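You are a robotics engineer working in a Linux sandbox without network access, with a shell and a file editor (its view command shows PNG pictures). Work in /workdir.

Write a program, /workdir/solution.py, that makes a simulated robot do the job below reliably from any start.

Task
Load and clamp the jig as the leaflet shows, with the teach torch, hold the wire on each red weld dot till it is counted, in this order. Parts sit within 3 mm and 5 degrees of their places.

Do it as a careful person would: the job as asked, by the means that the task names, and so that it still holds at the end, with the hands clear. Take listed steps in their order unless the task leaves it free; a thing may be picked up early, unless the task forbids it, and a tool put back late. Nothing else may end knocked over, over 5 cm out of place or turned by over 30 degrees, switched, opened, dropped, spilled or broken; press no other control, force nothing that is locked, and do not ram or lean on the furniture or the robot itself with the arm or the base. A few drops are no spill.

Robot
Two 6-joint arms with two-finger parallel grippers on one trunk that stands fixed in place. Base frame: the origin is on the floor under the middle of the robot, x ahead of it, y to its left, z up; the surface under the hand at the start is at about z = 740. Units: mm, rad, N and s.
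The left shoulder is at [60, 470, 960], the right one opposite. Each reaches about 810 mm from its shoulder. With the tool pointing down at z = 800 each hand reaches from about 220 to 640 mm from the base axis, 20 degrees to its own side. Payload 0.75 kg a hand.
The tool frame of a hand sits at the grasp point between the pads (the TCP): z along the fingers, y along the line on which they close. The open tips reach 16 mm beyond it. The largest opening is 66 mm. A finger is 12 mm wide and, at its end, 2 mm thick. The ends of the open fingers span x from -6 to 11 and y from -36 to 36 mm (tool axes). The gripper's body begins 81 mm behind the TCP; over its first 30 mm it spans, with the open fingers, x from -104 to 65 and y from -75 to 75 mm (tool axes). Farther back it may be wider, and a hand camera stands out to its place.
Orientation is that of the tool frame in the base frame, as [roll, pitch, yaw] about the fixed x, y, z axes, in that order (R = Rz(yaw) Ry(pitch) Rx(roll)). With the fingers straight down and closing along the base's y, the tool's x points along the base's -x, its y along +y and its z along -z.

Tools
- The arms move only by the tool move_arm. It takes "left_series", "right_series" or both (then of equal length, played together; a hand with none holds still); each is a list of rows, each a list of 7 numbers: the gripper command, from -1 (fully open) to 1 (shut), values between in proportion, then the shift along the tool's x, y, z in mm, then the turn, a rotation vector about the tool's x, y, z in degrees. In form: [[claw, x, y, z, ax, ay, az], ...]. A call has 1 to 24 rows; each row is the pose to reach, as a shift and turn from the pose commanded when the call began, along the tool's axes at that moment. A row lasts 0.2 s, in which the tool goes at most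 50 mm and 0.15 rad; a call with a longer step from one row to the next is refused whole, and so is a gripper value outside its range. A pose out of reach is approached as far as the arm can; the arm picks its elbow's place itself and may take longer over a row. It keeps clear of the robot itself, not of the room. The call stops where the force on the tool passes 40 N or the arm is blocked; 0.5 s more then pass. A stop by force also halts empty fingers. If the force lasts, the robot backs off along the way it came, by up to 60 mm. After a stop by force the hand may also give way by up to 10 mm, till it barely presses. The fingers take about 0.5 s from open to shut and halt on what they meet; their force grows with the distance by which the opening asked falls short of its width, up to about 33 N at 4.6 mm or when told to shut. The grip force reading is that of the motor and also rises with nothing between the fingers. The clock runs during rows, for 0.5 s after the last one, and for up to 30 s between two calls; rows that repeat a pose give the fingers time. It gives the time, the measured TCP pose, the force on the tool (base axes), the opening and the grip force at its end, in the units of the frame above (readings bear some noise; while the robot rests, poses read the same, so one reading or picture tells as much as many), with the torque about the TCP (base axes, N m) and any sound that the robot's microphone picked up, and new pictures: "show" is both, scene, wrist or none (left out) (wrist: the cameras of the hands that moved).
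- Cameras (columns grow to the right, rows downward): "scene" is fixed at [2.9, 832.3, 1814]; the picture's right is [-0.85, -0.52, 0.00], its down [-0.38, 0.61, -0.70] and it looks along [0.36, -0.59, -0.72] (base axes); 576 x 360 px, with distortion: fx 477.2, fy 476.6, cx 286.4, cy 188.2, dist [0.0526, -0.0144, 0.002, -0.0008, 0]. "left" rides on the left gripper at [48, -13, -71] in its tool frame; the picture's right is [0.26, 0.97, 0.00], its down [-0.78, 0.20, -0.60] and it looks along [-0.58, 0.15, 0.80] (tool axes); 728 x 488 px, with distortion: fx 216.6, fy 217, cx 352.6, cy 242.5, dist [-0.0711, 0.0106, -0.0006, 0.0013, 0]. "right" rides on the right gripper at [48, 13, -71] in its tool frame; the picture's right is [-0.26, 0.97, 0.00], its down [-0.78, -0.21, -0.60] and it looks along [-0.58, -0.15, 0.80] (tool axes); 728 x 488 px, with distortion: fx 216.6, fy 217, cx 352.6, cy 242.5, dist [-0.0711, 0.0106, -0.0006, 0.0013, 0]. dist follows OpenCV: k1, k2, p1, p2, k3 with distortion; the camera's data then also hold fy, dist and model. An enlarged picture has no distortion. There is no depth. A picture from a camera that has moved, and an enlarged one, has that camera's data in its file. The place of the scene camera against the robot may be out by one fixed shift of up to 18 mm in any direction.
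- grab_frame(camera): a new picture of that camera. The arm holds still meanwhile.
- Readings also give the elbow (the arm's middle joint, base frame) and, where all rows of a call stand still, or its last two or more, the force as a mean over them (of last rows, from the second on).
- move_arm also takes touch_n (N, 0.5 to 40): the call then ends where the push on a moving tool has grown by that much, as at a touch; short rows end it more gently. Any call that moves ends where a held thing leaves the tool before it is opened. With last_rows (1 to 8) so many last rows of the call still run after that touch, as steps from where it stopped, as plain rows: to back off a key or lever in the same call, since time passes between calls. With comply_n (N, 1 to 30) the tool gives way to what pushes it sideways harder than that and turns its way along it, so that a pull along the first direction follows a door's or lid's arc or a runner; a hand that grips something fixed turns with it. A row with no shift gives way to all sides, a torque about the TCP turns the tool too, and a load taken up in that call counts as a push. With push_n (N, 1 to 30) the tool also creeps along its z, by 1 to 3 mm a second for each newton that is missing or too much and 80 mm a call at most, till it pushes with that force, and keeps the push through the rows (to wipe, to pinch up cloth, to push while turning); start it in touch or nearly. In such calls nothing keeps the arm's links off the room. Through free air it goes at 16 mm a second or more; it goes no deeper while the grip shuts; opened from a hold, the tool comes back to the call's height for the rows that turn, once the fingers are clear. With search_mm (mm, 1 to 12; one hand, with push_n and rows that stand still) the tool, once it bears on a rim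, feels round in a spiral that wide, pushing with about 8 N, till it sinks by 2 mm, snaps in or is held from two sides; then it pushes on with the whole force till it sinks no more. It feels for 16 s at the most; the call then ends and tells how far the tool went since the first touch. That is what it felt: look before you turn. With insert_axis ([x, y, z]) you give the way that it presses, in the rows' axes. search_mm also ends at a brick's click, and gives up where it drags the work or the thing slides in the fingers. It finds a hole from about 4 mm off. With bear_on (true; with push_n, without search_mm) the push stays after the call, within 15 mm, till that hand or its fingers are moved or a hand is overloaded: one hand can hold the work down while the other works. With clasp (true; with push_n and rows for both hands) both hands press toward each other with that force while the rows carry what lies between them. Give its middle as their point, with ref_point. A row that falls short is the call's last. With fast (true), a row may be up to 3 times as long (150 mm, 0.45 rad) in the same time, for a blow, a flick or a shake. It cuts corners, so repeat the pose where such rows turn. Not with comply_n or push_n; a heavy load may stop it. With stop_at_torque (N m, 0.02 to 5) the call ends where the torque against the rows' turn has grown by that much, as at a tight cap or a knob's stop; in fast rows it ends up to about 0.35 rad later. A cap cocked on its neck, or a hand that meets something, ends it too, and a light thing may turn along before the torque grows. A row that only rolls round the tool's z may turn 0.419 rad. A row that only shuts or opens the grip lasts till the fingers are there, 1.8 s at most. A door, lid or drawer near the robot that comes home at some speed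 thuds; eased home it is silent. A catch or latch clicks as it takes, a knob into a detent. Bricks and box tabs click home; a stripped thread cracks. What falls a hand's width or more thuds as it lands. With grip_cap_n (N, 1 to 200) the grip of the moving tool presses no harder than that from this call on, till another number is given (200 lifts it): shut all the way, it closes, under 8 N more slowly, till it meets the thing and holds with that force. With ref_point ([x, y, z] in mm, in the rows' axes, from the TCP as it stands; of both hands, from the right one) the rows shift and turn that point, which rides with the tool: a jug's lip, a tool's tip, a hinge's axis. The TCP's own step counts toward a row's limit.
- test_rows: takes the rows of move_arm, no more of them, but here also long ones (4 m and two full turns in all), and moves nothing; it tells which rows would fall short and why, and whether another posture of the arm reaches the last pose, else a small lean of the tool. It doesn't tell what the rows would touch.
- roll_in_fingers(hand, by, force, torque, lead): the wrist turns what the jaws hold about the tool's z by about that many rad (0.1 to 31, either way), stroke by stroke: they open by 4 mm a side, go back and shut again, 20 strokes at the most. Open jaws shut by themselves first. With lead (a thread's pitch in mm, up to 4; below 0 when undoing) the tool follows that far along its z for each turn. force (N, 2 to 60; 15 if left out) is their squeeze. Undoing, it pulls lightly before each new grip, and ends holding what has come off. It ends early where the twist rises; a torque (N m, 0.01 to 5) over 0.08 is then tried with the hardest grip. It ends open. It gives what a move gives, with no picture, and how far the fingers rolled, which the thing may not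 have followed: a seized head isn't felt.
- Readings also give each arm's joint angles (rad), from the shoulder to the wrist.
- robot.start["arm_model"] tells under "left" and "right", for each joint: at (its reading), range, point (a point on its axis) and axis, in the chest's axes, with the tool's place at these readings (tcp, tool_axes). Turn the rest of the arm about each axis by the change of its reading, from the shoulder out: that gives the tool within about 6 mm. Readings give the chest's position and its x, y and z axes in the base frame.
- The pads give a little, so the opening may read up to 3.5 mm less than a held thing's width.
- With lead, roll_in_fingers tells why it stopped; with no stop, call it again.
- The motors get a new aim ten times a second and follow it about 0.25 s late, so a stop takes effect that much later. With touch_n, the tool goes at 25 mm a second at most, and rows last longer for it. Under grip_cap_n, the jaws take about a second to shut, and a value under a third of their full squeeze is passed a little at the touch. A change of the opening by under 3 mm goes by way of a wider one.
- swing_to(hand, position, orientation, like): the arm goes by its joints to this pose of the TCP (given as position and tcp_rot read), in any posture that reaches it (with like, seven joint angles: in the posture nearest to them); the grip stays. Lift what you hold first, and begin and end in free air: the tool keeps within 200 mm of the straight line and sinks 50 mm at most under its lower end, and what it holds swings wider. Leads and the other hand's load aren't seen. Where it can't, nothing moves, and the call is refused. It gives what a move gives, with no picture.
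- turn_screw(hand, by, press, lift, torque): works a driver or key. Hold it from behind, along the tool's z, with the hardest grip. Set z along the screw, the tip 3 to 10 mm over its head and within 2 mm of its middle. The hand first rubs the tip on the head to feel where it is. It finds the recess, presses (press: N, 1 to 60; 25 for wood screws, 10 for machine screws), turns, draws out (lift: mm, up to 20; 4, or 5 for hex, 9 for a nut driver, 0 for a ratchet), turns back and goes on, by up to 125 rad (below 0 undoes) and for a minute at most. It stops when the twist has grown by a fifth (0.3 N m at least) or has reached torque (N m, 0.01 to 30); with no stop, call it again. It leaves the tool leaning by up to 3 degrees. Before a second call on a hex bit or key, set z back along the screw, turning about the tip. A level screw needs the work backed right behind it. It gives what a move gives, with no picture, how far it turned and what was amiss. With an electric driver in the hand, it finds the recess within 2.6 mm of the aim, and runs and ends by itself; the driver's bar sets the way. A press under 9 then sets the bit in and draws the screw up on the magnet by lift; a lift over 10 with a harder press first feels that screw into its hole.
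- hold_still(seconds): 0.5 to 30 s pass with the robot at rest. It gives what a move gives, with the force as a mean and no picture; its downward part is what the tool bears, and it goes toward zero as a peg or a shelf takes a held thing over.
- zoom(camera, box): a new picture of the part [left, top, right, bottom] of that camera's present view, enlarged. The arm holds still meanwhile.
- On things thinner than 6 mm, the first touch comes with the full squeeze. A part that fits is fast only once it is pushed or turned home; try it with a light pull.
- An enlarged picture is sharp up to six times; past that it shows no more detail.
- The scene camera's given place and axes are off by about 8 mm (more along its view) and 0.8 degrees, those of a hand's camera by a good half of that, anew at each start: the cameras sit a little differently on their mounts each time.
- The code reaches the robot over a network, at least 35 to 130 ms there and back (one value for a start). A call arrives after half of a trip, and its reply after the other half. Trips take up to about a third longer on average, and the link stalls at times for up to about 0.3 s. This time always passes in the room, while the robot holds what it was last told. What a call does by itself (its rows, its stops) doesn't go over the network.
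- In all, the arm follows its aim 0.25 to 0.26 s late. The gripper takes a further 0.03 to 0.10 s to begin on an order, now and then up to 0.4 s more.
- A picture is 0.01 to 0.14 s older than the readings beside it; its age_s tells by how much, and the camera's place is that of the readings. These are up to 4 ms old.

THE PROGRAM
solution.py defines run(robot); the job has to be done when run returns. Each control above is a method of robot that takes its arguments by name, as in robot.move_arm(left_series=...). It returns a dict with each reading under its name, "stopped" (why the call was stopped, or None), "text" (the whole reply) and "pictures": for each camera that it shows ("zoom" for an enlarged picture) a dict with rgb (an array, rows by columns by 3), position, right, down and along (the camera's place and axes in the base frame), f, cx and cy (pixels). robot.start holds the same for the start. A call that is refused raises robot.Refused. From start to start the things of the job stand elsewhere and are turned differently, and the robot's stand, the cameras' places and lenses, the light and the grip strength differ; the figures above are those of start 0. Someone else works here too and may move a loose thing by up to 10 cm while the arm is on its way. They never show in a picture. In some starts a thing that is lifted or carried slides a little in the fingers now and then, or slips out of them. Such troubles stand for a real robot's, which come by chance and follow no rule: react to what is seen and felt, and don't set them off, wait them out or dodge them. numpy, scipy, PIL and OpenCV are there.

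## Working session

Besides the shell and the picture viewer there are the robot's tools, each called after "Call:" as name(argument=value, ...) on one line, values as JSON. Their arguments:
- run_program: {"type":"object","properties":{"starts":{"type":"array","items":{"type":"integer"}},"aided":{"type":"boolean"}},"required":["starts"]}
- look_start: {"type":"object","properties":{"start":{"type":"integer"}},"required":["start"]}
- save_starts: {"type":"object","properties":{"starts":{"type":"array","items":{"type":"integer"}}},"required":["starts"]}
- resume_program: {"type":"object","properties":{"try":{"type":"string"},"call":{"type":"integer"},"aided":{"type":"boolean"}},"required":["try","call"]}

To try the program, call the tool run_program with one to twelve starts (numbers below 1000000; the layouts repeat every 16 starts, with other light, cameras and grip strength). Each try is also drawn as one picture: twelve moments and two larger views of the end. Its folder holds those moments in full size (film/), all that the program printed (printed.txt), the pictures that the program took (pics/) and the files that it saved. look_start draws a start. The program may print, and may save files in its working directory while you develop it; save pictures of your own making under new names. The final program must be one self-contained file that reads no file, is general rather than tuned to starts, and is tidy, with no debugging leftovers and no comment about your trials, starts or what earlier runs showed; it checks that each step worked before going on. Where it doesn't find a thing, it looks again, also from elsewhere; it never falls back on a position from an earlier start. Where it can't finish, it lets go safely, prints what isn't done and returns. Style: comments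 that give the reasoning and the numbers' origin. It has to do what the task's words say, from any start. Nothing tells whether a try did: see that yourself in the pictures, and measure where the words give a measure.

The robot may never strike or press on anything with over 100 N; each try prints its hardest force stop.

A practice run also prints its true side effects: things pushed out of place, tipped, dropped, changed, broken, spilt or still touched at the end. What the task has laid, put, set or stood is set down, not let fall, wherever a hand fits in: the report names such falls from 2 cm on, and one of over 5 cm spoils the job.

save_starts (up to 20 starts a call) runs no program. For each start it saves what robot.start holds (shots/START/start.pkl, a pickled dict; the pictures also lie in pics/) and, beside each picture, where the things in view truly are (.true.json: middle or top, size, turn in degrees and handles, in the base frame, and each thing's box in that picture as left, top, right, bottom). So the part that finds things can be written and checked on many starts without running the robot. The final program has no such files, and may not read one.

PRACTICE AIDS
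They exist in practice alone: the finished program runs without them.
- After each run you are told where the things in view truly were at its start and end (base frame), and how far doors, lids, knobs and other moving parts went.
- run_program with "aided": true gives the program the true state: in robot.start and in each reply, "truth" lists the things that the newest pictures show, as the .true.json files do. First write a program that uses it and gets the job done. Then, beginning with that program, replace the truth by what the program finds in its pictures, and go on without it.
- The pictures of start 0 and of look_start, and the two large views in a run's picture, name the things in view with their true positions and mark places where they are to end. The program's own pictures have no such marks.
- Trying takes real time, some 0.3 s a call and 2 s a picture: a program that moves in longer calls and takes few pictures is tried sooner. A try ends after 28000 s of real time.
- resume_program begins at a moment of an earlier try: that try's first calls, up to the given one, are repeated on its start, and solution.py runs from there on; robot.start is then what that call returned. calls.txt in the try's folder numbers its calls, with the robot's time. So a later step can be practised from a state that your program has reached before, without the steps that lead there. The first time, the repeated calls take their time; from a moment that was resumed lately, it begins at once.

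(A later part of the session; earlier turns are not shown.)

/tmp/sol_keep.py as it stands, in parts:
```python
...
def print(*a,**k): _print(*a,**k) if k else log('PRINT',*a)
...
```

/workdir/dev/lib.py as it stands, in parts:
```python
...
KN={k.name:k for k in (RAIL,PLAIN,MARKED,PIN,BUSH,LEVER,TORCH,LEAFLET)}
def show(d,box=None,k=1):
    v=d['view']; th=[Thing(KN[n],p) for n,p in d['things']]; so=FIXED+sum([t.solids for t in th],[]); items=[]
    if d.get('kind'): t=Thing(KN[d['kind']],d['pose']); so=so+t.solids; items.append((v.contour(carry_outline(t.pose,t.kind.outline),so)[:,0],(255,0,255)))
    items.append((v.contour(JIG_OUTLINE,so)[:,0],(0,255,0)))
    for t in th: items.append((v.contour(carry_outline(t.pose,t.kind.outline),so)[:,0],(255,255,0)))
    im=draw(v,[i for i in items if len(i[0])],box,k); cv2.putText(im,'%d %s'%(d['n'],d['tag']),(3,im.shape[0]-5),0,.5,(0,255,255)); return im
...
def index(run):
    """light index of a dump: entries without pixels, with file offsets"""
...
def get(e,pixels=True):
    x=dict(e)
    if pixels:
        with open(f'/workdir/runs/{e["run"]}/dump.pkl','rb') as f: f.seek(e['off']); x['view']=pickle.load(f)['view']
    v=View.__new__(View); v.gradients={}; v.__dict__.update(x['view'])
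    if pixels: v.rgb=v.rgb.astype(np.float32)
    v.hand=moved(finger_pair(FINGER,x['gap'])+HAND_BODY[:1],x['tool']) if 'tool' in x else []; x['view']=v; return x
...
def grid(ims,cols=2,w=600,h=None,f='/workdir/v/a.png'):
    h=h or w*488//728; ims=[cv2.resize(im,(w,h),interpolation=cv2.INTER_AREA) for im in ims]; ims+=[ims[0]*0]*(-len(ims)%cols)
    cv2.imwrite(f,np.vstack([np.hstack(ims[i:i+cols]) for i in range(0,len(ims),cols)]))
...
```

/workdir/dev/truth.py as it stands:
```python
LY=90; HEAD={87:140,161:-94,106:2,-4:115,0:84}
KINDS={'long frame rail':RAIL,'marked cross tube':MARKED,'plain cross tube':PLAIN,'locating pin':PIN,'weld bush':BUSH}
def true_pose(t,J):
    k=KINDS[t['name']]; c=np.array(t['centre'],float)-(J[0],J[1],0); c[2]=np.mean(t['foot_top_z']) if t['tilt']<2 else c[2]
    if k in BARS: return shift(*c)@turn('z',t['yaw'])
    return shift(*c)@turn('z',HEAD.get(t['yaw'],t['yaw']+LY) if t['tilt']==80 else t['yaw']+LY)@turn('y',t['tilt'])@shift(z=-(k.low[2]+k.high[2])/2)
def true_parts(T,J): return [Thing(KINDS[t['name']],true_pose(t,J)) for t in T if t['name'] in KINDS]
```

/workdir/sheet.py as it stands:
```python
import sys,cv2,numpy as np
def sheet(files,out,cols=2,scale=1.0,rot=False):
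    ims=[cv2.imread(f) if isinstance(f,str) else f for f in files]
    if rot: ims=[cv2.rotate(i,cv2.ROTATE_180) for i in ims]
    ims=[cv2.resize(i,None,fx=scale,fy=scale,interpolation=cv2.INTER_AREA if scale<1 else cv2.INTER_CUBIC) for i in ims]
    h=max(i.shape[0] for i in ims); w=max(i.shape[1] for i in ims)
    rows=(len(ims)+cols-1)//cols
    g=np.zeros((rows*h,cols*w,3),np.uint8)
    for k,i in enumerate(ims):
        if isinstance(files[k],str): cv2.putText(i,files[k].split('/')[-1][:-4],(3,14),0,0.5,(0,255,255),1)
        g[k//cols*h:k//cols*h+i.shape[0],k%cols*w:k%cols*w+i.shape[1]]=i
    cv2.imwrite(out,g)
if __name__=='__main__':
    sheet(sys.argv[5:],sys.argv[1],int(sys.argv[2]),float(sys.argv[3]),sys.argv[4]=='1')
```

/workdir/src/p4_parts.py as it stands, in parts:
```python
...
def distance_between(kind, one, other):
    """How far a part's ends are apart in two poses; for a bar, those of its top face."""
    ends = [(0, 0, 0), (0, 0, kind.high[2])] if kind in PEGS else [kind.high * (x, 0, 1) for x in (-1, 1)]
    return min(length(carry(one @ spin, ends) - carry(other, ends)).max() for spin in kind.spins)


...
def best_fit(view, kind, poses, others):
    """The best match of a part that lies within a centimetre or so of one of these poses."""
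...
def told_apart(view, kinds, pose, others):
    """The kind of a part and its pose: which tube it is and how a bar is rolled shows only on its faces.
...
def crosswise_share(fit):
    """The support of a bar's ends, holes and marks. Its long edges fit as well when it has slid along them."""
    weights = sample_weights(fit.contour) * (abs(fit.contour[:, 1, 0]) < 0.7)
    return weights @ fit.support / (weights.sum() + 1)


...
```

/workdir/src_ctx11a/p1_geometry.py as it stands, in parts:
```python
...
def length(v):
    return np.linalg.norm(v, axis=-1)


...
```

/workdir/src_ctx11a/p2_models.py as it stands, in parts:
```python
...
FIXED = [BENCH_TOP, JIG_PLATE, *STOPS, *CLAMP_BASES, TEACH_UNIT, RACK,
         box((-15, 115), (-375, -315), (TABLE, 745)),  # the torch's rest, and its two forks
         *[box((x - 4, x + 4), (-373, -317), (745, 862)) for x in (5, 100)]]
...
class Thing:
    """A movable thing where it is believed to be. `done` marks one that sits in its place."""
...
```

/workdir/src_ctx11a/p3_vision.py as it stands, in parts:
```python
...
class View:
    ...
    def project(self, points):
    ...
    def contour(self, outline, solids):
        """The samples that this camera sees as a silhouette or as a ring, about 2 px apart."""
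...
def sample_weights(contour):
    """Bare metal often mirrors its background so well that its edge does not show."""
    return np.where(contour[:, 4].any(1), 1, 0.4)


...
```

```bash
cd /workdir; cat src/p7_cell.py; cat src/p4_parts.py
```

```text
# ------------------------------------------------------------------ the robot at the bench

PARKED = {'left': np.array([-80.0, -15, 115, 0, 80, 0]), 'right': np.array([80.0, -15, 115, 0, 80, 0])}
FOREARM = box((-30, 30), (-35, 35), (-200, 100), spacing=25)  # in the frame of the forearm's roll
# The spots to look at, which cover the bench as far as the arms reach.
SPOTS = [(0, -330), (0, 330), (160, -160), (-150, -150), (0, 0), (150, 100),
         (0, -480), (-150, 200), (-140, 450), (0, 520), (-150, -420), (130, 400)]
SIDES = [(0, 0), (-0.6, 0.3), (0.2, -0.6), (0.2, 0.6)]  # to look from, in mm aside per mm of height


class Cell:
    """The two arms, and what is known of the things on the bench."""

    def __init__(self, robot):
        self.robot = robot
        self.arms = [Arm(robot, name) for name in SHOULDERS]
        self.levers = [Thing(LEVER, lever_pose(quadrant, LEVER_OPEN)) for quadrant in QUADRANTS]
        self.torch = Thing(TORCH, TORCH_AT_REST)
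        self.leaflet = Thing(LEAFLET, shift(245, 205, TABLE))  # give or take 60 mm, till it is seen
        self.parts, self.chance = [], np.random.default_rng(0)
        self.scene = View(robot.start['pictures']['scene'])

    def loose(self, *but):
        but += tuple(arm.held for arm in self.arms)
        return [solid for thing in [*self.levers, self.torch, self.leaflet, *self.parts] if thing not in but
                for solid in thing.solids]

    def obstacles(self, *but):
        return [*FIXED, *(arm.stand for arm in self.arms), *self.loose(*but)]

    def enlarge(self, camera, view, points):
        """A new picture, from where `view` was taken, that these points fill, or with 0.25 mm a pixel."""
        pixels = view.project(points)
        finest = 0.25 * view.focal[0] / carry(inverse(view.pose), points)[:, 2].mean()
        scale = np.clip(max(finest, *np.ptp(pixels, axis=0) / view.size), 1 / 6, 0.9)
        half = view.size * scale / 2
        middle = np.clip((pixels.min(0) + pixels.max(0)) / 2, half, view.size - half)
        reply = self.robot.zoom(camera=camera, box=np.r_[middle - half, middle + half].astype(int).tolist())
        close = View(reply['pictures']['zoom'])
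        close.pose, close.hand = view.pose, view.hand
        return close

    def find_jig(self):
        """Draw the arms out of the scene camera's way, and put everything into the jig's frame."""
        for arm in self.arms:
            arm.take_command()
        for inward in (1, 0, 0.5):
            for arm in self.arms:
                waist, *folded = PARKED[arm.name]
                arm.follow(subdivide([arm.q, np.r_[arm.q[0], folded], np.r_[inward * waist, folded]]))
            self.scene = View(self.robot.grab_frame(camera='scene')['pictures']['scene'])
            given = self.scene.pose
            for jig in jig_guesses(self.scene):
                self.scene.pose = inverse(jig) @ given
                close = self.enlarge('scene', self.scene, box((-170, 170), (-260, 200), (TABLE, 800)).points)
                if locate_camera(close, self.loose(), sigmas(10, 10, 12, 0.8, 0.8, 0.8)):
                    # The jig stands square to the robot. At this distance the camera's given place
                    # is far better than its given axes, so the place alone ties the two frames.
                    self.scene.pose = close.pose
                    for arm in self.arms:
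                        arm.shoulder = shift(*(close.pose - given)[:2, 3]) @ arm.shoulder
                    self.leaflet.put(measure(self.scene, LEAFLET, self.leaflet.pose, [], self.leaflet.pose,
                                             sigmas(20, 30, 2, 0.3, 0.5, 4)).pose)
                    return
        raise Trouble('the scene camera does not show the jig')

    def route(self, arm, goal):
        """The lowest way over the bench that leaves 18 mm of room, else the roomiest."""
        obstacles, body = self.obstacles(), arm.solids

        def room(path):
            path = np.array(path)
            return min(clearance(moved(body, pose) + [FOREARM.moved(arm.shoulder @ forearm)], obstacles)
                       for pose, forearm in zip(arm.pose_at(path), link_poses(path)[3]))

        def climb(q, height):
            pose = arm.pose_at(q)
            rise = max(0, height - min(solid.low[2] for solid in moved(body, pose)))
            inward = unit(arm.shoulder[:2, 3] - pose[:2, 3])
            tops = [np.clip(arm.joints_for(shift(*way * rise, rise) @ pose), LOWEST, HIGHEST)
                    for way in (inward * 0.15, -pose[:2, 2], inward)]
            return max(tops, key=lambda top: min(8, room(subdivide([q, top]))))

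        routes = []
        for height in (825, 865, 900, 960, 1040, 1110):  # over pins, clamps, torch, leaflet and a rail on end
            tops = [climb(arm.q, height), climb(goal, height)]
            routes.append((room(subdivide(tops, 0.7)), -height, [*tops, goal]))
            if routes[-1][0] >= 18:
                break
        gap, _, corners = max(routes)
        if gap < 3:
            arm.unreached.append(arm.pose_at(goal))
            raise Trouble('there is no free way for the %s arm' % arm.name)
        return corners

    def travel(self, arm, goal):
        """Go to these joint angles. Only one arm is over the bench at a time."""
        if goal is not PARKED[arm.name]:
            self.park(*[other for other in self.arms if other is not arm])
        goal = np.clip(goal, LOWEST, HIGHEST)
        for tries in range(8):
            # Where shoulder and elbow turn against each other in a stretched arm, their friction
            # alone can read as 40 N and stop the call.
            corners = [arm.q] + self.route(arm, goal)
            if arm.follow(subdivide(in_hops(corners), 0.5) if tries else subdivide(corners)):
                if abs(arm.q - goal).max() < 3:
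                    return
                arm.take_command()  # friction explains no such miss
        arm.unreached.append(arm.pose_at(goal))
        raise Trouble('the %s arm does not get through: %s' % (arm.name, arm.reply['stopped']))

    def park(self, *arms):
        for arm in arms:
            if abs(arm.q - PARKED[arm.name]).max() > 6:
                self.travel(arm, PARKED[arm.name])

    def look(self, arm):
        arm.send([arm.aim], show='wrist')
        view = View(arm.reply['pictures'][arm.name])
        arm.calibrate(view, self.loose())
        return view

    def look_at(self, arm, spot, distance=300, side=(0, 0)):
        """Look at a spot from above, or from as far to one side (mm per mm of height) as the arm can."""
        azimuth, lean, roll = combinations(range(0, 360, 20), range(0, 61, 12), range(0, 360, 30))
        sights = shift(*spot) @ turn('z', azimuth) @ turn('y', 180 + lean) @ turn('z', roll) @ shift(z=-distance)
        # The middle of the camera's free view, over the fingertips, is 20 degrees off the tool's z.
        tools = sights @ turn('y', 20) @ shift(*-arm.mount[:3, 3])
        joints = arm.joints_for(tools)
        costs = strain(joints) + 6 * length(sights[:, :3, 2] + unit(np.r_[side, 1])) + length(joints - arm.q) / 200
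        arm.opening = arm.opening if arm.held else 66
        for i in np.argsort(costs)[:np.isfinite(costs).sum()]:
            if clearance(moved(arm.solids, tools[i]), self.obstacles()) > 18:
                self.travel(arm, joints[i])
                break
        return self.look(arm)

    def first_look(self, arm):
        """Look at the jig from one side after another, till a picture has calibrated the arm."""
        for side in SIDES:
            view = self.look_at(arm, (0, 0, PLATE), 300, side)
            if arm.errors.any():
                return view
        raise Trouble('the %s hand camera does not show the jig' % arm.name)

    def nearest_arm(self, place):
        return min(self.arms, key=lambda arm: length(arm.shoulder[:2, 3] - place[:2]))

    def close_up(self, arm, view, kind, pose):
        return self.enlarge(arm.name, view, carry(pose, kind.corners + 15 * np.sign(kind.corners)))

    def missing(self, kind):
        return sum(slot[0] is kind for slot in SLOTS) > sum(part.kind is kind for part in self.parts)

    def spot_parts(self, arm, view, thorough):
        """Add the missing parts that a picture suggests and an enlarged one bears out."""
        closes = []
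        for group in ([RAIL], TUBES, [PIN], [BUSH]):
            find = bar_suspects if group[0] in BARS else peg_suspects
            # The end of a half-hidden bar can pass for a bush, so bushes give way to bars.
            doubted = [part for part in self.parts if part.kind is BUSH and not part.done and group[0] in BARS]
            for ends in find(view, group[0], self.loose(*doubted), thorough) if any(map(self.missing, group)) else []:
                kinds, beneath = list(filter(self.missing, group)), view.on_level([view.project(ends.mean(0))], TABLE + 8)
                known = [solid for part in self.parts if part not in doubted for solid in part.solids]
                if not kinds or any(solid.hides(beneath, view.eye).any() for solid in known):
                    continue
                around = np.concatenate([circle(8) * 36 + end for end in ends])
                if not any(close.frames(around).all() for close in closes):
                    closes.append(self.enlarge(arm.name, view, around))
                close = next((close for close in closes if close.frames(around).all()), closes[-1])
                others = self.obstacles(*doubted)
                found = identify(close, kinds, ends, others, thorough)
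                if not found or self.missing(RAIL) and could_be_rail(close, found, others):
                    continue
                if clearance(found.bulk, others) > -5:
                    self.parts = [found] + [part for part in self.parts
                                            if part not in doubted or clearance(part.solids, found.solids) > -3]

    def survey(self, kinds, looks, near=None):
        """Look over the bench, first near a given place, till no part of these kinds is missing."""
        spots = SPOTS if near is None else sorted([near[:2], *SPOTS], key=lambda spot: length(near[:2] - spot))
        for (i, spot), (j, side) in sorted(itertools.product(enumerate(spots), enumerate(SIDES)),
                                           key=lambda way: way[0][0] + way[1][0] * (6 if near is None else 1.5))[:looks]:
            if any(map(self.missing, kinds)):
                # The fingers hide half of a picture, so no second look is taken from just the same place.
                spot = spot + self.chance.uniform(-60, 60, 2) * (j > 0)
                arm = self.nearest_arm(spot)
                self.spot_parts(arm, self.look_at(arm, (*spot, PLATE), 230 if j else 300, side), j or near is not None)


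# ------------------------------------------------------------------ recognising parts

SURE = 0.55  # the share of support that shows a part; a wrong outline gets about a third
# Pale things that are no parts; the last are the plate's bolts and label, and the rack's screws.
DECOYS = [TEACH_UNIT, *CLAMP_BASES, *[turned([(7, 0), (7, 4)]).moved(shift(*bolt)) for bolt in BOLTS],
          box((-118, -88), (62, 150), (PLATE, PLATE + 1), spacing=20),
          *[box((x - 7, x + 7), (-242, -227), (TABLE, TABLE + 7)) for x in (-175, 155)]]


def rested(kind, pose):
    """The nearest pose in which a part rests on the bench or on the plate, or hangs in a hole."""
    rest = max(kind.rests, key=lambda rest: rest[2, :3] @ pose[2, :3])
    level = PLATE if JIG_PLATE.distance(np.r_[pose[:2, 3], TABLE + 8]) < 0 else TABLE
    if kind in PEGS and rest is kind.rests[0] and length(PEG_HOLES[:, :2] - pose[:2, 3]).min() < 8:
        level = FRAME + kind.low[2]
    return shift(*pose[:2, 3], level) @ turn('z', heading((pose @ inverse(rest))[:3, 0])) @ rest


def levelled(kind, pose):
    """A peg looks the same however it is spun. When it leans, its y is kept level."""
    if kind in PEGS and 10 < tilt(pose[:3, 2]) < 170:
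        return shift(*pose[:3, 3]) @ turn('z', heading(pose[:3, 2])) @ turn('y', tilt(pose[:3, 2]))
    return pose


def distance_between(kind, one, other):
    """How far a part's ends are apart in two poses; for a bar, those of its top face."""
    ends = [(0, 0, 0), (0, 0, kind.high[2])] if kind in PEGS else [kind.high * (x, 0, 1) for x in (-1, 1)]
    return min(length(carry(one @ spin, ends) - carry(other, ends)).max() for spin in kind.spins)


def colour_votes(view, kind):
    """From -1 to 1 for each pixel: whether it has the colour of this kind of part's top.

    The wood's red is the measure of the light. A pin's blue passes its red by 0.65 of that or more,
    the rack's by 0.25. Steel seen from above is a grey of 0.9 or more, all else of less than 0.75.
    """
    red, _, blue = np.moveaxis(view.rgb, 2, 0)
    light = np.median(np.r_[red[(blue < 0.8 * red) & (blue > 0.3 * red) & (red > 60)], 160])
    excess = (blue - red) / light - 0.45 if kind is PIN else (1.5 * view.rgb.min(2) - 0.5 * view.rgb.max(2)) / light - 0.75
    return np.float32(np.clip(excess / 0.12, -1, 1))


def colour_map(view, kind, known):
    """The votes in 2 mm cells at the height of a bar's top, with 0 for all that is hidden or known."""
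    votes, covered = colour_votes(view, kind), np.zeros(view.rgb.shape[:2], np.uint8)
    for solid in view.hand + known + DECOYS:
        ahead = solid.points[unit(solid.points - view.eye) @ view.pose[:3, 2] > 0.3]
        if len(ahead):
            cv2.fillConvexPoly(covered, cv2.convexHull(np.int32(view.project(ahead).round())), 1)
    votes[cv2.dilate(covered, np.ones((3, 3))) > 0] = 0
    points = combinations(np.arange(-250, 320, 2), np.arange(-640, 640, 2), [TABLE + 25]).T.reshape(285, 640, 3)
    return sample(votes, view.project(points)) * (view.frames(points) & (tilt(unit(view.eye - points)) < 66)), points


def contrast(votes, inside, *outsides):
    """For each cell, from -1 to 1, how far the votes are for the area inside and against the others."""
    kernel = 0.65 * inside / inside.sum() - 0.35 * np.mean([outside / outside.sum() for outside in outsides], 0)
    scores = cv2.filter2D(votes, -1, np.float32(kernel), borderType=cv2.BORDER_CONSTANT)
    scores[:22] = 0  # the pale floor shows beside the front edge of the bench
    return scores


def peg_suspects(view, kind, known, thorough):
    """Points on the sight lines of patches like a peg's head, or like the glint along a fallen bush."""
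    votes, points = colour_map(view, kind, known)
    x, y = np.mgrid[-24:25:2, -24:25:2]
    radius = np.hypot(x, y)
    scores = [contrast(votes, radius < 9, abs(radius - 19) < 4)]
    for way in circle(16)[:8] if kind is BUSH else []:
        across = abs(y * way[0] - x * way[1])
        scores.append(contrast(votes, (across < 3) & (radius < 14), (across > 9) & (radius < 20), radius > 22) - 0.2)
    return [points[[i], j] for i, j in peaks(np.max(scores, 0), 9, 0.38 if thorough else 0.42)[:8]]


def bar_suspects(view, kind, known, thorough):
    """The ends of strips of a bar's size: pale inside, and not so beside them or beyond their ends.

    A thorough search also takes half a strip, for a bar that has fallen across known things.
    """
    votes, points = colour_map(view, kind, known)
    half, ways, scores = kind.high[0], circle(90)[:45], []
    x, y = np.mgrid[-half // 2 - 13:half // 2 + 14, -half // 2 - 13:half // 2 + 14] * 2
    for way in ways:
        along, across = abs(x * way[0] + y * way[1]) - half, abs(y * way[0] - x * way[1])
        scores.append(contrast(votes, (along < 0) & (across < 11), (along < 0) & (abs(across - 19) < 4),
                               (abs(along - 14) < 6) & (across < 10)))
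    best = np.argmax(scores, 0)
    return [points[i, j] + np.outer((-half, half), ways[best[i, j]])
            for i, j in peaks(np.max(scores, 0), 10, 0.38 if thorough else 0.5 if kind is RAIL else 0.6)[:6]]


def peg_poses(kind, eye, ends):
    """Poses with the coloured patch on this sight line: first in every rest, then propped up."""
    upright, lying, inverted = kind.rests

    def on_line(rest, yaw, level):
        pose = shift(z=level) @ turn('z', yaw) @ rest
        anchor = carry(pose, (0, 0, 11 if kind is PIN or rest is upright else -3))
        return shift(*eye + (ends[0] - eye) * (eye - anchor)[2] / (eye - ends[0])[2] - anchor) @ pose

    ways = [(upright, 0), (inverted, 0)] + [(lying, yaw) for yaw in range(0, 360, 15)]
    poses = [on_line(*way, level) for way in ways for level in (TABLE, PLATE, PLATE + 12, FRAME)]
    poses.append(on_line(upright, 0, FRAME + kind.low[2]))
    yield [pose for pose in poses if abs(rested(kind, pose) - pose).max() < 1] or poses[:2]
    yield poses + [on_line(shift(z=-carry(turn('y', lean), kind.points)[:, 2].min()) @ turn('y', lean), yaw, level)
                   for lean in (25, 50, 115) for yaw in range(0, 360, 30) for level in (TABLE, PLATE)]


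def bar_poses(kind, eye, ends):
    """Poses with the top's ends on these sight lines: on the bench, then propped up, then also rolled."""
    def on_lines(levels, roll):
        a, b = eye + (ends - eye) * ((eye[2] - 25 - np.array(levels)) / (eye - ends)[:, 2])[:, None]
        top = shift(*(a + b) / 2) @ turn('z', heading(b - a)) @ turn('y', tilt(unit(b - a)) - 90)
        return top @ turn('x', roll) @ shift(z=-12.5)

    yield on_lines((TABLE, TABLE), 0) @ shift(*combinations((-14, 0, 14), (-10, 0, 10)))
    for rolls in ([0], [-25, 25]):
        yield [on_lines(levels, roll) for levels in TABLE + combinations(*[range(0, 61, 15)] * 2).T for roll in rolls]


def best_fit(view, kind, poses, others):
    """The best match of a part that lies within a centimetre or so of one of these poses."""
    size = np.degrees(1 / np.maximum(length(kind.corners[:, None] * (1 - np.eye(3))).max(0), 25))  # per mm

    def on_level(pose, rough):
        return measure(view, kind, pose, others, shift(*pose[:3, 3]), sigmas(3.5, 3.5, 2, 0.6, 0.6, 2.5 * size[2]), rough)

    ranked = sorted((on_level(pose, True) for pose in poses), key=lambda fit: -fit.evidence)
    best = max((on_level(fit.pose, False) for fit in ranked[:4]), key=lambda fit: fit.evidence)
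    askew = measure(view, kind, best.pose, others, best.pose, sigmas(3, 3, 3, *3 * size))
    if askew.evidence > best.evidence + 3 + 0.15 * abs(best.evidence):
        best = askew
    best.pose = levelled(kind, best.pose)
    return best


def face_signs(view, kind, pose, others):
    """Whether a bar's face z has red marks, and whether it has holes: 1, -1, or 0 if that does not show.

    A mark has four times as much red as green; a hole is a fifth as bright as the face, if that is lit.
    """
    def strips(middles, half):
        for middle in middles:
            points = carry(pose, combinations(middle + np.arange(-half, half + 1), range(-2, 3), [12.5]).T)
            shown = view.shows(points, others) & (unit(view.eye - points) @ pose[:3, 2] > 0.4)
            if shown.mean() > 0.8:
                yield sample(view.rgb, view.project(points[shown])).T

    marks = [np.mean(red > 2 * green + 10) for red, green, _ in strips((-36.5, 36.5), 7)]
    holes = [np.mean(blue < 0.6 * np.percentile(blue, 80)) for _, _, blue in strips((-82, 82) if kind is RAIL else [0], 14)]
    return [np.sign(max(shares, default=0.15) - 0.15) for shares in (marks, holes if pose[2, 2] > 0.6 else [])]


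def told_apart(view, kinds, pose, others):
    """The kind of a part and its pose: which tube it is and how a bar is rolled shows only on its faces.

    Where they leave a doubt, the earlier of these kinds has the claim, and so has the pose as it is.
    """
    if kinds[0] in PEGS:
        return kinds[0], pose
    rolled = pose @ turn('x', [0, 90, 180, 270])
    marks, holes = np.array([face_signs(view, kinds[0], face, others) for face in rolled]).T
    kind, k = max(itertools.product([*kinds, *TUBES] if kinds[0] in TUBES else kinds, range(4)),
                  key=lambda way: holes @ np.roll((1, -1, 1, -1), way[1]) + 3 * marks[way[1]] * (way[0] is MARKED))
    return kind, rolled[k]


def settled(view, kind, pose, rest):
    """A picture tells a part's distance only to a twentieth; its resting on something tells it better."""
    middle = kind.solids[0].high * (0, 0, kind in PEGS)
    sight = carry(pose, middle) - view.eye
    stretch = (carry(rest, middle) - view.eye)[2] / sight[2] - 1
    rest = shift(*carry(pose, middle) + sight * stretch - carry(rest, middle)) @ rest
    likely = abs(stretch) < 0.025 + 4 / length(sight) and distance_between(kind, shift(*sight * stretch) @ pose, rest) < 4
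    return rest if likely else pose


def could_be_rail(view, part, others):
    """Whether what looks like a bare tube may go on: beyond an end is neither bench nor another thing."""
    votes = colour_votes(view, RAIL)
    for end in (-1, 1) if part.kind in TUBES and face_signs(view, part.kind, part.pose, others)[0] < 1 else ():
        strip = carry(part.pose, combinations(end * np.arange(58, 150, 5), (-7, 7), [11]).T)
        bare = view.shows(strip, others) & (sample(votes, view.project(strip)) < -0.5)
        if bare.sum() < 6 and min(solid.distance(strip).min() for solid in others) > -3:
            return True
    return False


def is_whole(view, kind, fit, others):
    """Whether a match is of a whole part, and not of a piece of some other thing."""
    if fit.share < SURE or len(fit.contour) < 20:
        return False
    body = kind.solids[0].moved(fit.pose)
    shown = view.shows(body.points[body.points[:, 2] > body.points[:, 2].mean()], others).mean()
    if kind in PEGS:
        return shown > 0.6
    beyond = fit.contour[:, 0, 0] / (kind.high[0] - 0.5)
    ends = [np.mean(fit.support[end]) for end in (beyond > 1, beyond < -1) if end.sum() > 3]
    # An end that lies on or against another bar does not show, but red marks make up for it.
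    if kind is MARKED and face_signs(view, kind, fit.pose, others)[0] == 1:
        return shown > 0.6 and crosswise_share(fit) > 0.62
    return shown > 0.6 and len(ends) > (kind in TUBES) and min(ends) > 0.4


def crosswise_share(fit):
    """The support of a bar's ends, holes and marks. Its long edges fit as well when it has slid along them."""
    weights = sample_weights(fit.contour) * (abs(fit.contour[:, 1, 0]) < 0.7)
    return weights @ fit.support / (weights.sum() + 1)


def identify(view, kinds, ends, others, thorough):
    """The part of one of these kinds that a suspect is, or None. Propped-up ones take long to try."""
    fits = []
    for poses in (peg_poses if kinds[0] in PEGS else bar_poses)(kinds[0], view.eye, ends):
        fits += [best_fit(view, kind, poses, others) for kind in kinds]
        fit = max(fits, key=lambda fit: fit.evidence)
        if fit.share > 0.75 or not thorough:
            break
    kind, pose = told_apart(view, kinds, fit.pose, others)
    if kind in BARS:
        fit = best_fit(view, kind, [pose], others)
    pose = settled(view, kind, fit.pose, rested(kind, fit.pose))
    return Thing(kind, pose) if is_whole(view, kind, fit, others) else None


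def is_gone(view, part, others):
    """Whether the place of a part's top is in plain view and lacks its colour."""
    body = part.solids[0]
    top = body.points[body.points[:, 2] > body.high[2] - 3]
    top = 0.7 * top + 0.3 * top.mean(0)
    near = length(part.place - view.eye) < 320 and tilt(unit(view.eye - part.place)) < 50
    return near and view.shows(top, others).all() and sample(colour_votes(view, part.kind), view.project(top)).max() < -0.5
```

```bash
cd /workdir/dev; cat lib.py spy.py harness.py | cut -c1-260; ./lg ../runs/024_start172 | cut -c1-200 | awk '/DROP/{f=1} f' | grep -v -E ' (grip|seat|exam) c' | tail -40; ./lg ../runs/024_start171 | cut -c1-200 | sed -n '/^72 /,/^105 /p';  ./lg ../runs/024_start166 | cut -c1-200 | sed -n '/^1[0-9][0-9] /,/^260 /p' | head -60
```

```text
import glob,pickle,json,sys,time,os
for _f in sorted(glob.glob('/workdir/src/p*.py')): exec(compile(open(_f).read(),_f,'exec'))
np.set_printoptions(suppress=True,linewidth=200,precision=2)
sys.path.insert(0,'/workdir')
from sheet import sheet
def load(f):
    d=json.load(open(f[:-4]+'.json')); d['rgb']=cv2.imread(f)[...,::-1]; return View(d)
def draw(view,items,box=None,k=1):
    im=np.ascontiguousarray(view.rgb[...,::-1].astype(np.uint8))
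    if box is None: box=(0,0,*view.size)
    im=cv2.resize(im[box[1]:box[3],box[0]:box[2]],None,fx=k,fy=k,interpolation=cv2.INTER_CUBIC)
    for pts,col in items:
        for u in (view.project(pts)-box[:2]+.5)*k:
            if 0<=u[0]<im.shape[1] and 0<=u[1]<im.shape[0]: im[int(u[1]),int(u[0])]=col
    return im
exec(open('/workdir/dev/truth.py').read())
def dumps(d):
    out=[]
    with open(f'/workdir/runs/{d}/dump.pkl','rb') as f:
        while True:
            try: x=pickle.load(f)
            except Exception: break
            if x['view']:
                v=View.__new__(View); v.gradients={}; v.__dict__.update(x['view']); v.rgb=v.rgb.astype(np.float32); v.hand=moved(finger_pair(FINGER,x['gap'])+HAND_BODY[:1],x['tool']) if 'tool' in x else []; x['view']=v
            out.append(x)
    return out
KN={k.name:k for k in (RAIL,PLAIN,MARKED,PIN,BUSH,LEVER,TORCH,LEAFLET)}
def show(d,box=None,k=1):
    v=d['view']; th=[Thing(KN[n],p) for n,p in d['things']]; so=FIXED+sum([t.solids for t in th],[]); items=[]
    if d.get('kind'): t=Thing(KN[d['kind']],d['pose']); so=so+t.solids; items.append((v.contour(carry_outline(t.pose,t.kind.outline),so)[:,0],(255,0,255)))
    items.append((v.contour(JIG_OUTLINE,so)[:,0],(0,255,0)))
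    for t in th: items.append((v.contour(carry_outline(t.pose,t.kind.outline),so)[:,0],(255,255,0)))
    im=draw(v,[i for i in items if len(i[0])],box,k); cv2.putText(im,'%d %s'%(d['n'],d['tag']),(3,im.shape[0]-5),0,.5,(0,255,255)); return im
def plotj(C,Q,f='/workdir/v/a.png',sc=(45,18,45,45,45,45),W=1300):
    im=np.full((780,W,3),255,np.uint8)
    for k in range(6):
        for A,col in((C,(200,0,0)),(Q,(0,0,200))):
            y=65+130*k-(A[:,k]-np.median(Q[:,k]))*sc[k]
            pts=np.c_[np.arange(len(y))*(W-10)/len(y)+5,y].astype(np.int32); cv2.polylines(im,[pts],False,col,1)
            for p in pts: cv2.circle(im,tuple(map(int,p)),2,col,-1)
    cv2.imwrite(f,im)
def index(run):
    """light index of a dump: entries without pixels, with file offsets"""
    p=f'/workdir/runs/{run}/index.pkl'
    if os.path.exists(p): return pickle.load(open(p,'rb'))
    out=[]
    with open(f'/workdir/runs/{run}/dump.pkl','rb') as f:
        while True:
            o=f.tell()
            try: x=pickle.load(f)
            except Exception: break
            x['off']=o; x['run']=run; x['i']=len(out)
            if x['view']: x['view']={k:v for k,v in x['view'].items() if k!='rgb'}
            out.append(x)
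    pickle.dump(out,open(p,'wb')); return out
def get(e,pixels=True):
    x=dict(e)
    if pixels:
        with open(f'/workdir/runs/{e["run"]}/dump.pkl','rb') as f: f.seek(e['off']); x['view']=pickle.load(f)['view']
    v=View.__new__(View); v.gradients={}; v.__dict__.update(x['view'])
    if pixels: v.rgb=v.rgb.astype(np.float32)
    v.hand=moved(finger_pair(FINGER,x['gap'])+HAND_BODY[:1],x['tool']) if 'tool' in x else []; x['view']=v; return x
def at(run,n): return get(min(index(run),key=lambda e:abs(e['n']-n)))
def tr(run,a,b):
    with np.printoptions(precision=1):
        for nm,n,aim0,q0,aims,q,held,F,pose in pickle.load(open(f'/workdir/runs/{run}/joints.pkl','rb')):
            if a<=n<=b: print(' '.join(str((n,nm[0],'aim',str(aims[-1]),'q-aim',str(q-aims[-1]),'F',str(np.array(F).round()),'tip',str(carry(pose,FINGER_TIPS)))).replace("'",'').replace(',','').split())[1:-1])
def grid(ims,cols=2,w=600,h=None,f='/workdir/v/a.png'):
    h=h or w*488//728; ims=[cv2.resize(im,(w,h),interpolation=cv2.INTER_AREA) for im in ims]; ims+=[ims[0]*0]*(-len(ims)%cols)
    cv2.imwrite(f,np.vstack([np.hstack(ims[i:i+cols]) for i in range(0,len(ims),cols)]))
def raw(d): return np.ascontiguousarray(d['view'].rgb[...,::-1].astype(np.uint8))
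def zoom_of(run,n,place):
    """the last zoom up to call n that is centred nearest to a place"""
    E=[e for e in index(run) if e['tag']=='zoom' and e['n']<=n and e['side']!='scene']; k=[e['n'] for e in index(run) if e['tag']!='zoom' and e['n']<=n][-1]
    return get(min([e for e in E if e['n']>k],key=lambda e:length(get(e,False)['view'].project(np.r_[place,765.][:3])-(364,244))))
# ---- logging wrappers
JOINTS=[]
def err(A,B): return np.r_[(A-B)[:3,3],to_step(A@inverse(B))[3:]]
def tp(kind,near):
    c=[p for p in true_parts(STATE['truth'],STATE['J']) if p.kind is kind] if 'J' in STATE else []
    if not c: return ''
    mid=(0,0,(kind.low[2]+kind.high[2])/2); P=min(c,key=lambda p:length(carry(p.pose,mid)-carry(near,mid))).pose
    return 'T%s %.0f/%.0f'%(carry(near,mid)-carry(P,mid),tilt(near[:3,2]),tilt(P[:3,2]))
def wrap(o,n,f):
    old=o[n] if isinstance(o,dict) else getattr(o,n); new=lambda *a,**k:f(old,*a,**k)
    o.update({n:new}) if isinstance(o,dict) else setattr(o,n,new)
def _things(c): return [(t.kind.name,next((a.load_pose for a in c.arms if a.held is t),t.pose)) for t in c.parts+c.levers+[c.torch,c.leaflet]]
def _look(old,c,a):
    STATE['cell']=c; v=old(c,a); dump(sys._getframe(2).f_code.co_name,v,tool=a.pose,gap=a.gap,side=a.name,things=_things(c)); return v
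def _enl(old,c,cam,view,pts):
    v=old(c,cam,view,pts); a=[a for a in c.arms if a.name==cam]; dump('zoom',v,side=cam,things=_things(c),**(dict(tool=a[0].pose,gap=a[0].gap) if a else {})); return v
def _cal(old,a,v,o):
    p=a.pose; f=old(a,v,o); STATE['cal']='c(%s %.1f)'%('%.2f'%f.share if f else '-',length((a.pose-p)[:3,3])); return f
def desc(m):
    g=m.grip@shift(*FINGER_TIPS); return '%s%+.0f%s'%(m.arm.name[0],np.degrees(np.arctan2(-g[0,2],-g[2,2])),'@%.0f'%g[0,3] if m.part.kind in BARS else '')
def _plan(old,arms,part,slots,obs):
    m=old(arms,part,slots,obs); log('MOVE',part.kind.name,part.place.round(),'tilt %.0f'%tilt(part.pose[:3,2]),*((desc(m),'->',m.target[:3,3].round(),'cost %.0f'%m.cost) if m else ['NONE'])); return m
def _best(old,v,k,poses,o): f=old(v,k,poses,o); STATE.setdefault('best',[]).append(f); return f
def _meas(old,*a): f=old(*a); STATE['last']=f; STATE.setdefault('fits',[]).append(f.share); return f
def _exam(old,c,a,part,**k):
    p=part.pose; STATE['best']=[]
    try: return old(c,a,part,**k)
    finally: log(' seat' if k else ' exam',STATE['cal'],*['%.2f'%f.share for f in STATE['best'][:1]],'mv %.1f'%distance_between(part.kind,p,part.pose),tp(part.kind,part.pose))
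def _grip(old,c,a):
    p=a.load_pose; k=a.held.kind; STATE['fits']=[]; r=old(c,a); log(' grip',STATE['cal'],'%.2f/%d'%(max(STATE['fits']),len(STATE['fits'])),'mv %.1f'%distance_between(k,p,a.load_pose),a.load_pose[:3,3],tp(k,a.load_pose)); return r
def _send(old,a,aims,**k):
    b=a.aim,a.q
    try: return old(a,aims,**k)
    finally: JOINTS.append((a.name,STATE['n'],*b,np.array(list(aims))[-6:],a.q,a.held.kind.name if a.held else None,a.reply[a.name+'_contact_force'],a.pose))
def _reach(old,a,pose,tol,*p):
    n=STATE['n']
    try: old(a,pose,tol,*p)
    finally:
        STATE.setdefault('nudges',[]).append(STATE['n']-n-1)
        if STATE['n']-n>8: log('  reach',STATE['n']-n,np.array(a.miss(pose,*p)),a.q.round())
def _put(old,c,m,s):
    r=old(c,m,s)
    if not r: log(' PUT FAILED')
    return r
def _spot(old,c,a,v,th):
    had=list(c.parts); n=STATE['n']; old(c,a,v,th); new=[p for p in c.parts if p not in had]
    if STATE['n']>n: log(' spot',a.name,STATE['cal'],'zooms',STATE['n']-n,*['%s%s%s'%(p.kind.name[:2],p.place[:2].round(),tp(p.kind,p.pose)) for p in new])
def _lever(old,c,a,v,k):
    STATE['fits']=[]; r=old(c,a,v,k); log('lever',QUADRANTS[k],STATE['cal'],'%.1f'%r,'%.2f'%max(STATE['fits']),[t['now'] for t in STATE['truth'] if 'now' in t]); return r
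def _drag(old,*a): r=old(*a); log('DRAG',r[0].name,carry(r[1],FINGER_TIPS),carry(r[2],FINGER_TIPS)); return r
def _swing(old,c,l,a,tools,w): log(' swing',a.name,w,a.joints_for(tools[[0,-1]]).round().tolist()); return old(c,l,a,tools,w)
import sys
for _o,_n,_f in ((Cell,'look',_look),(Cell,'enlarge',_enl),(Cell,'spot_parts',_spot),(Arm,'calibrate',_cal),(Arm,'send',_send),(Arm,'reach',_reach)): wrap(_o,_n,_f)
for _n,_f in (('plan_move',_plan),('measure',_meas),('best_fit',_best),('plan_drag',_drag),('swing_lever',_swing),('examine',_exam),('check_grip',_grip),('put',_put),('read_lever',_lever)): wrap(globals(),_n,_f)
_print=print
def print(*a,**k): _print(*a,**k) if k else log('PRINT',*a)
def attempt(f,*a):
    try: f(*a); return True
    except (Exception,KeyboardInterrupt): log(traceback.format_exc()[-700:]); _print(traceback.format_exc()[-120:])
    finally: pickle.dump(JOINTS,open('joints.pkl','wb'))
def resumed(robot):
    """Set up as at a start, from a loaded jig."""
    if robot.start['time']<5: return False
    for n,p in (('left',[286.0,250.7,1052.4]),('right',[320.6,-317.9,1099.8])):
        if robot.start[n+'_position'][2]<950: robot.move_arm(**{n+'_series':[[-1,0,0,-25*k,0,0,0] for k in range(1,5)]})
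    for n,p in sorted((('left',[286.0,250.7,1052.4]),('right',[320.6,-317.9,1099.8])),key=lambda a:-robot.start[a[0]+'_position'][0]):
        robot.swing_to(hand=n,position=p,orientation=[3.14,0,3.14],like=[.7 if n=='left' else .53,-.1,0,1.6,0,1.7,.7 if n=='left' else .53])
    robot.start=robot.move_arm(left_series=[[-1,0,0,0,0,0,0]]*4,right_series=[[-1,0,0,0,0,0,0]]*4,show='both'); return True
def tt(): return [((np.array(t['centre'])-STATE['J']*(1,1,0)),t['yaw'],t['tilt']) for t in STATE['truth'] if t['name'].endswith('torch')] if 'J' in STATE else ''

# ---- development harness
import pickle, time, traceback
np.set_printoptions(suppress=True,linewidth=220,precision=2)
_LOG=open('log.txt','w'); _T0=time.time(); DUMP=[]; STATE={'truth':[], 'n':0}
def log(*a): print('[%d %d]'%(STATE['n'],time.time()-_T0),*a,file=_LOG,flush=True)
class Spy:
    def __init__(s,r):
        s._r=r; s.start=r.start; s.Refused=r.Refused; STATE['truth']=r.start.get('truth',[])
    def __getattr__(s,n):
        f=getattr(s._r,n)
        def call(**kw):
            if time.time()-_T0>STATE.get('limit',4500): raise KeyboardInterrupt('TIME')
            rep=f(**kw); STATE['n']+=1; STATE['t']=rep.get('time',STATE.get('t'))
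            if rep.get('heard'): STATE['heard']=rep['heard']
            if rep.get('truth'): STATE['truth']=rep['truth']
            extra=[l for l in rep['text'].split('\n') if l and not l.startswith(('left_','right_','chest','time','truth'))] if n not in('zoom','grab_frame') else []
            extra=[l.split(' (the readings')[0] for l in extra if 'pics/' not in l and 'joints allow' not in l and not l.startswith('stops so far')]
            if rep['stopped'] or extra: log('  !!',*dict.fromkeys([(rep['stopped'] or '').split(' (the readings')[0][:200]]+[l[:200] for l in extra]),{k:x for k,x in rep.items() if not k.startswith(('left','right','chest','text','truth','pict','time','stop'))}
            return rep
        return call
def dump(tag,view=None,**kw):
    if view is not None: view=copy.copy(view); view.rgb=view.rgb.astype(np.uint8); view={k:v for k,v in view.__dict__.items() if k not in('hand','fit','gradients')}
    with open('dump.pkl','ab') as f: pickle.dump(dict(tag=tag,view=view,n=STATE['n'],truth=STATE['truth'],J=STATE.get('J'),**kw),f)
107 DROP bush [-157 -14 892]
108 !! heard: thud {'heard': 'thud'}
110 PRINT Trying again: the bush slipped out of the fingers.
115 spot right c(0.82 0.6) zooms 1
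118 spot right c(0.79 0.4) zooms 1
121 spot right c(0.77 1.0) zooms 1 bu[-171 19]T[.6 0 -.3] 80/80
121 MOVE bush [-89 76 780] tilt 0 l+20 -> [-165 90 764] cost 7
147 MOVE rail [-38 209 752] tilt 0 l-0@0 -> [-180 255 752] cost 20
169 MOVE rail [-180 255 752] tilt 0 r-28@-60 -> [58 0 768] cost 12
195 PUT FAILED
195 MOVE rail [59 2 778] tilt 1 r-26@-60 -> [58 0 768] cost 6
209 MOVE rail [-114 465 752] tilt 0 l-48@-45 -> [-58 0 768] cost 10
243 MOVE marked tube [-53 298 752] tilt 0 l+20@10 -> [0 118 768] cost 8
272 MOVE plain tube [41 415 752] tilt 0 l-0@0 -> [-180 165 752] cost 10
283 DROP plain tube [-66 259 837]
284 !! heard: thud {'heard': 'thud'}
286 PRINT Trying again: the plain tube slipped out of the fingers.
291 spot left c(0.69 0.4) zooms 1 pl[-65 259]T[-.2 -.4 0] 0/0
291 MOVE plain tube [-65 259 752] tilt 0 l-0@0 -> [-180 165 752] cost 10
308 MOVE plain tube [-180 165 752] tilt 0 r+20@0 -> [0 0 768] cost 2
340 MOVE marked tube [97 290 752] tilt 0 l+20@10 -> [-180 180 752] cost 12
356 DROP marked tube [-82 207 830]
359 PRINT Trying again: the marked tube slipped out of the fingers.
364 spot left c(0.74 0.4) zooms 1 ma[-97 234]T[.1 .1 .5] 90/0
364 MOVE marked tube [-97 234 752] tilt 90 l+90@0 -> [-165 135 784] cost 15
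385 MOVE marked tube [-165 135 784] tilt 90 r+35@-10 -> [0 -118 768] cost 5
390 PRINT Trying again: the marked tube is not where it was.
585 PRINT Stopped: no picture shows the next marked tube.
587 PRINT Not done: loading the jig, shutting the clamps, teaching the weld dots.
587 END 1378.5 [17 9 3 4 0 1] 101 659 MB

72 spot right c(0.77 0.2) zooms 1 ra[133 122]T[1.2 -.9 -1.8] 6/0
72 MOVE rail [133 122 765] tilt 6 r-35@15 -> [-21 204 752] cost 18
77 spot right c(- 0.0) zooms 2
77 exam c(- 0.0) 0.58 mv 0.0 T[1.2 -.9 -1.8] 6/0
77 PRINT Trying again: the rail is not where it was.
81 spot right c(0.76 0.2) zooms 1
84 spot right c(0.73 0.1) zooms 1 ra[132 122]T[0 -.8 .5] 8/0
84 MOVE rail [132 122 768] tilt 8 r-35@15 -> [-21 204 752] cost 19
89 spot right c(- 0.0) zooms 1
89 exam c(- 0.0) 0.79 mv 0.0 T[0 -.8 .5] 8/0
89 PRINT Trying again: the rail is not where it was.
93 spot right c(0.74 0.4) zooms 1 ra[129 120]T[-3.1 -2.9 6] 94/0
93 MOVE rail [129 120 773] tilt 94 r-90@15 -> [-21 240 870] cost 19
98 spot right c(- 0.0) zooms 1
98 exam c(- 0.0) 0.76 mv 0.0 T[-3.1 -2.9 6] 94/0
98 PRINT Trying again: the rail is not where it was.
102 spot right c(0.74 0.3) zooms 1
105 spot right c(0.74 0.5) zooms 1 ra[132 122]T[.1 -1 .5] 8/0
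106 grip c(0.80 0.3) 0.83/2 mv 0.9 [-167.5 0 777] T[-.5 -1 1.1] 0/0
110 MOVE rail [-35 221 752] tilt 0 l+42@45 -> [-58 0 768] cost 27
114 exam c(0.73 1.6) 0.96 mv 1.1 T[.5 -.9 0] 0/0
127 DROP rail [-115 78 920]
129 !! heard: thud, thud {'heard': 'thud, thud'}
130 PRINT Trying again: the rail slipped out of the fingers.
158 MOVE rail [-57 293 752] tilt 0 l-0@0 -> [-180 255 752] cost 19
162 exam c(0.88 0.6) 0.95 mv 0.8 T[0 -.9 0] 0/0
173 grip c(- 0.0) 0.88/2 mv 4.5 [-178 252.9 770.3] T[0 -.1 -.2] 2/0
182 reach 9 [2.9 6] [-46 31 103 -2 46 42]
182 PRINT Trying again: the left hand does not get to where it is sent.
188 spot left c(0.83 0.2) zooms 1 ra[-208 253]T[.1 .5 .5] 90/0
202 MOVE rail [-208 253 752] tilt 90 l+90@-15 -> [-180 195 870] cost 18
205 exam c(- 0.0) 0.94 mv 1.4 T[.9 -.5 .5] 90/0
218 grip c(0.70 0.2) 0.77/2 mv 1.1 [-179.1 195.7 883.8] T[-.1 -.3 .8] 90/0
222 MOVE rail [-180 195 870] tilt 90 r-48@-45 -> [58 0 768] cost 8
228 spot right c(0.65 0.5) zooms 1 bu[-160 297]T[.4 .4 -.3] 80/80
228 exam c(0.65 0.5) 0.69 mv 0.4 T[.6 -.6 0] 90/0
241 grip c(0.60 0.4) 0.79/2 mv 1.2 [58.5 .4 796.1] T[-.5 -.6 .1] 1/0
250 grip c(0.60 0.3) 0.75/2 mv 0.7 [57.9 -.8 771.7] T[-.1 .2 .2] 0/0
255 seat c(0.59 0.3) 0.92 mv 0.5 T[-.3 .2 -.2] 0/0
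425 PRINT Stopped: no picture shows the next rail.
428 PRINT Not done: loading the jig, shutting the clamps, teaching the weld dots.
428 END 1112.9 [16 4 1 0 0 1 0 0 1] 79 684 MB
```

View /workdir/runs/024_start166/film.png

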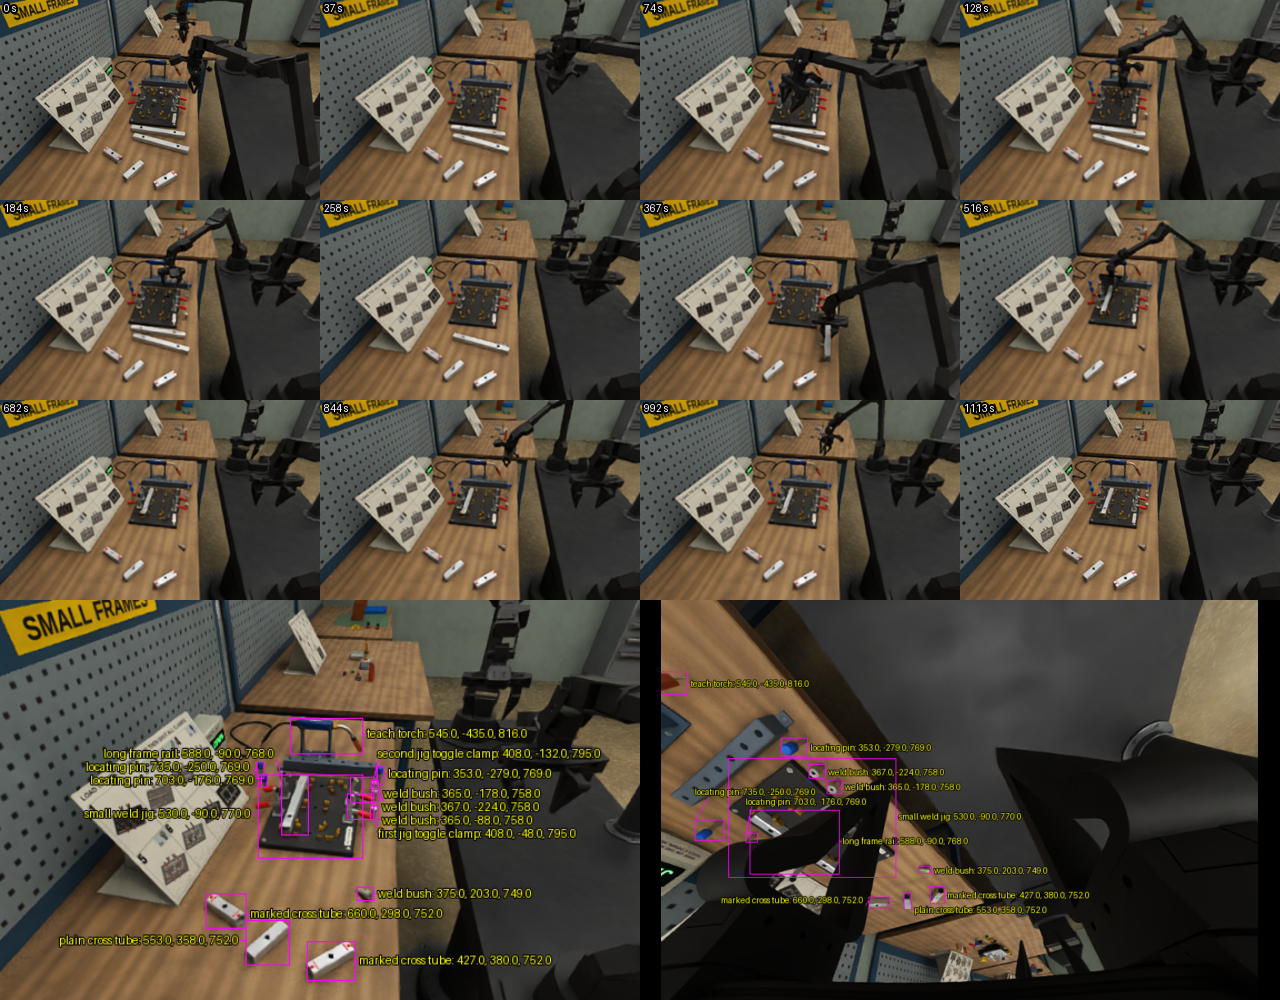

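```bash
cd /workdir/dev; export OMP_NUM_THREADS=1 OPENBLAS_NUM_THREADS=1; cat > tmp.py <<'E'
from lib import *
ims=[]
for run,n,name in (('024_start171',87,'rail'),('024_start171',108,'rail'),('024_start172',388,'marked tube')):
    E=[e for e in index(run) if n-3<=e['n']<=n+3]; print([(e['n'],e['tag']) for e in E])
    k=[e for e in E if e['tag']=='examine'][0]; d=get(k); z=get(index(run)[k['i']+1])
    ims+=[show(d),show(z)]
    kind=KN[name]; v=z['view']; th=[Thing(KN[a],p) for a,p in z['things']]
    part=min([t for t in th if t.kind is kind],key=lambda t:length(v.project(t.place)-(364,244)))
    others=FIXED+sum([t.solids for t in th if t is not part],[])
    fit=best_fit(v,kind,[part.pose],others); sk,seen=told_apart(v,[kind],fit.pose,others)
    print(fit.share,crosswise_share(fit),sk.name,np.allclose(seen,fit.pose),distance_between(kind,fit.pose,part.pose))
    w=sample_weights(fit.contour)*(abs(fit.contour[:,1,0])<0.7); print(w.sum())
    if not np.allclose(seen,fit.pose):
        fit=best_fit(v,kind,[seen],others); print(' rolled',fit.share,crosswise_share(fit))
grid(ims,2,640)
E
python tmp.py
```

```text
[(84, 'zoom'), (87, 'examine'), (88, 'zoom'), (89, 'zoom')]
0.7873379112327142 0.4590277151665954 rail True 14.324529888236604
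20.400000000000002
[(105, 'zoom'), (108, 'examine'), (109, 'zoom'), (110, 'zoom'), (111, 'zoom')]
0.7355963684115785 0.4962056797973456 rail True 8.723753337109153
20.0
[(389, 'examine'), (390, 'zoom')]
0.0 0.0 marked tube True 0.0
0.0
```

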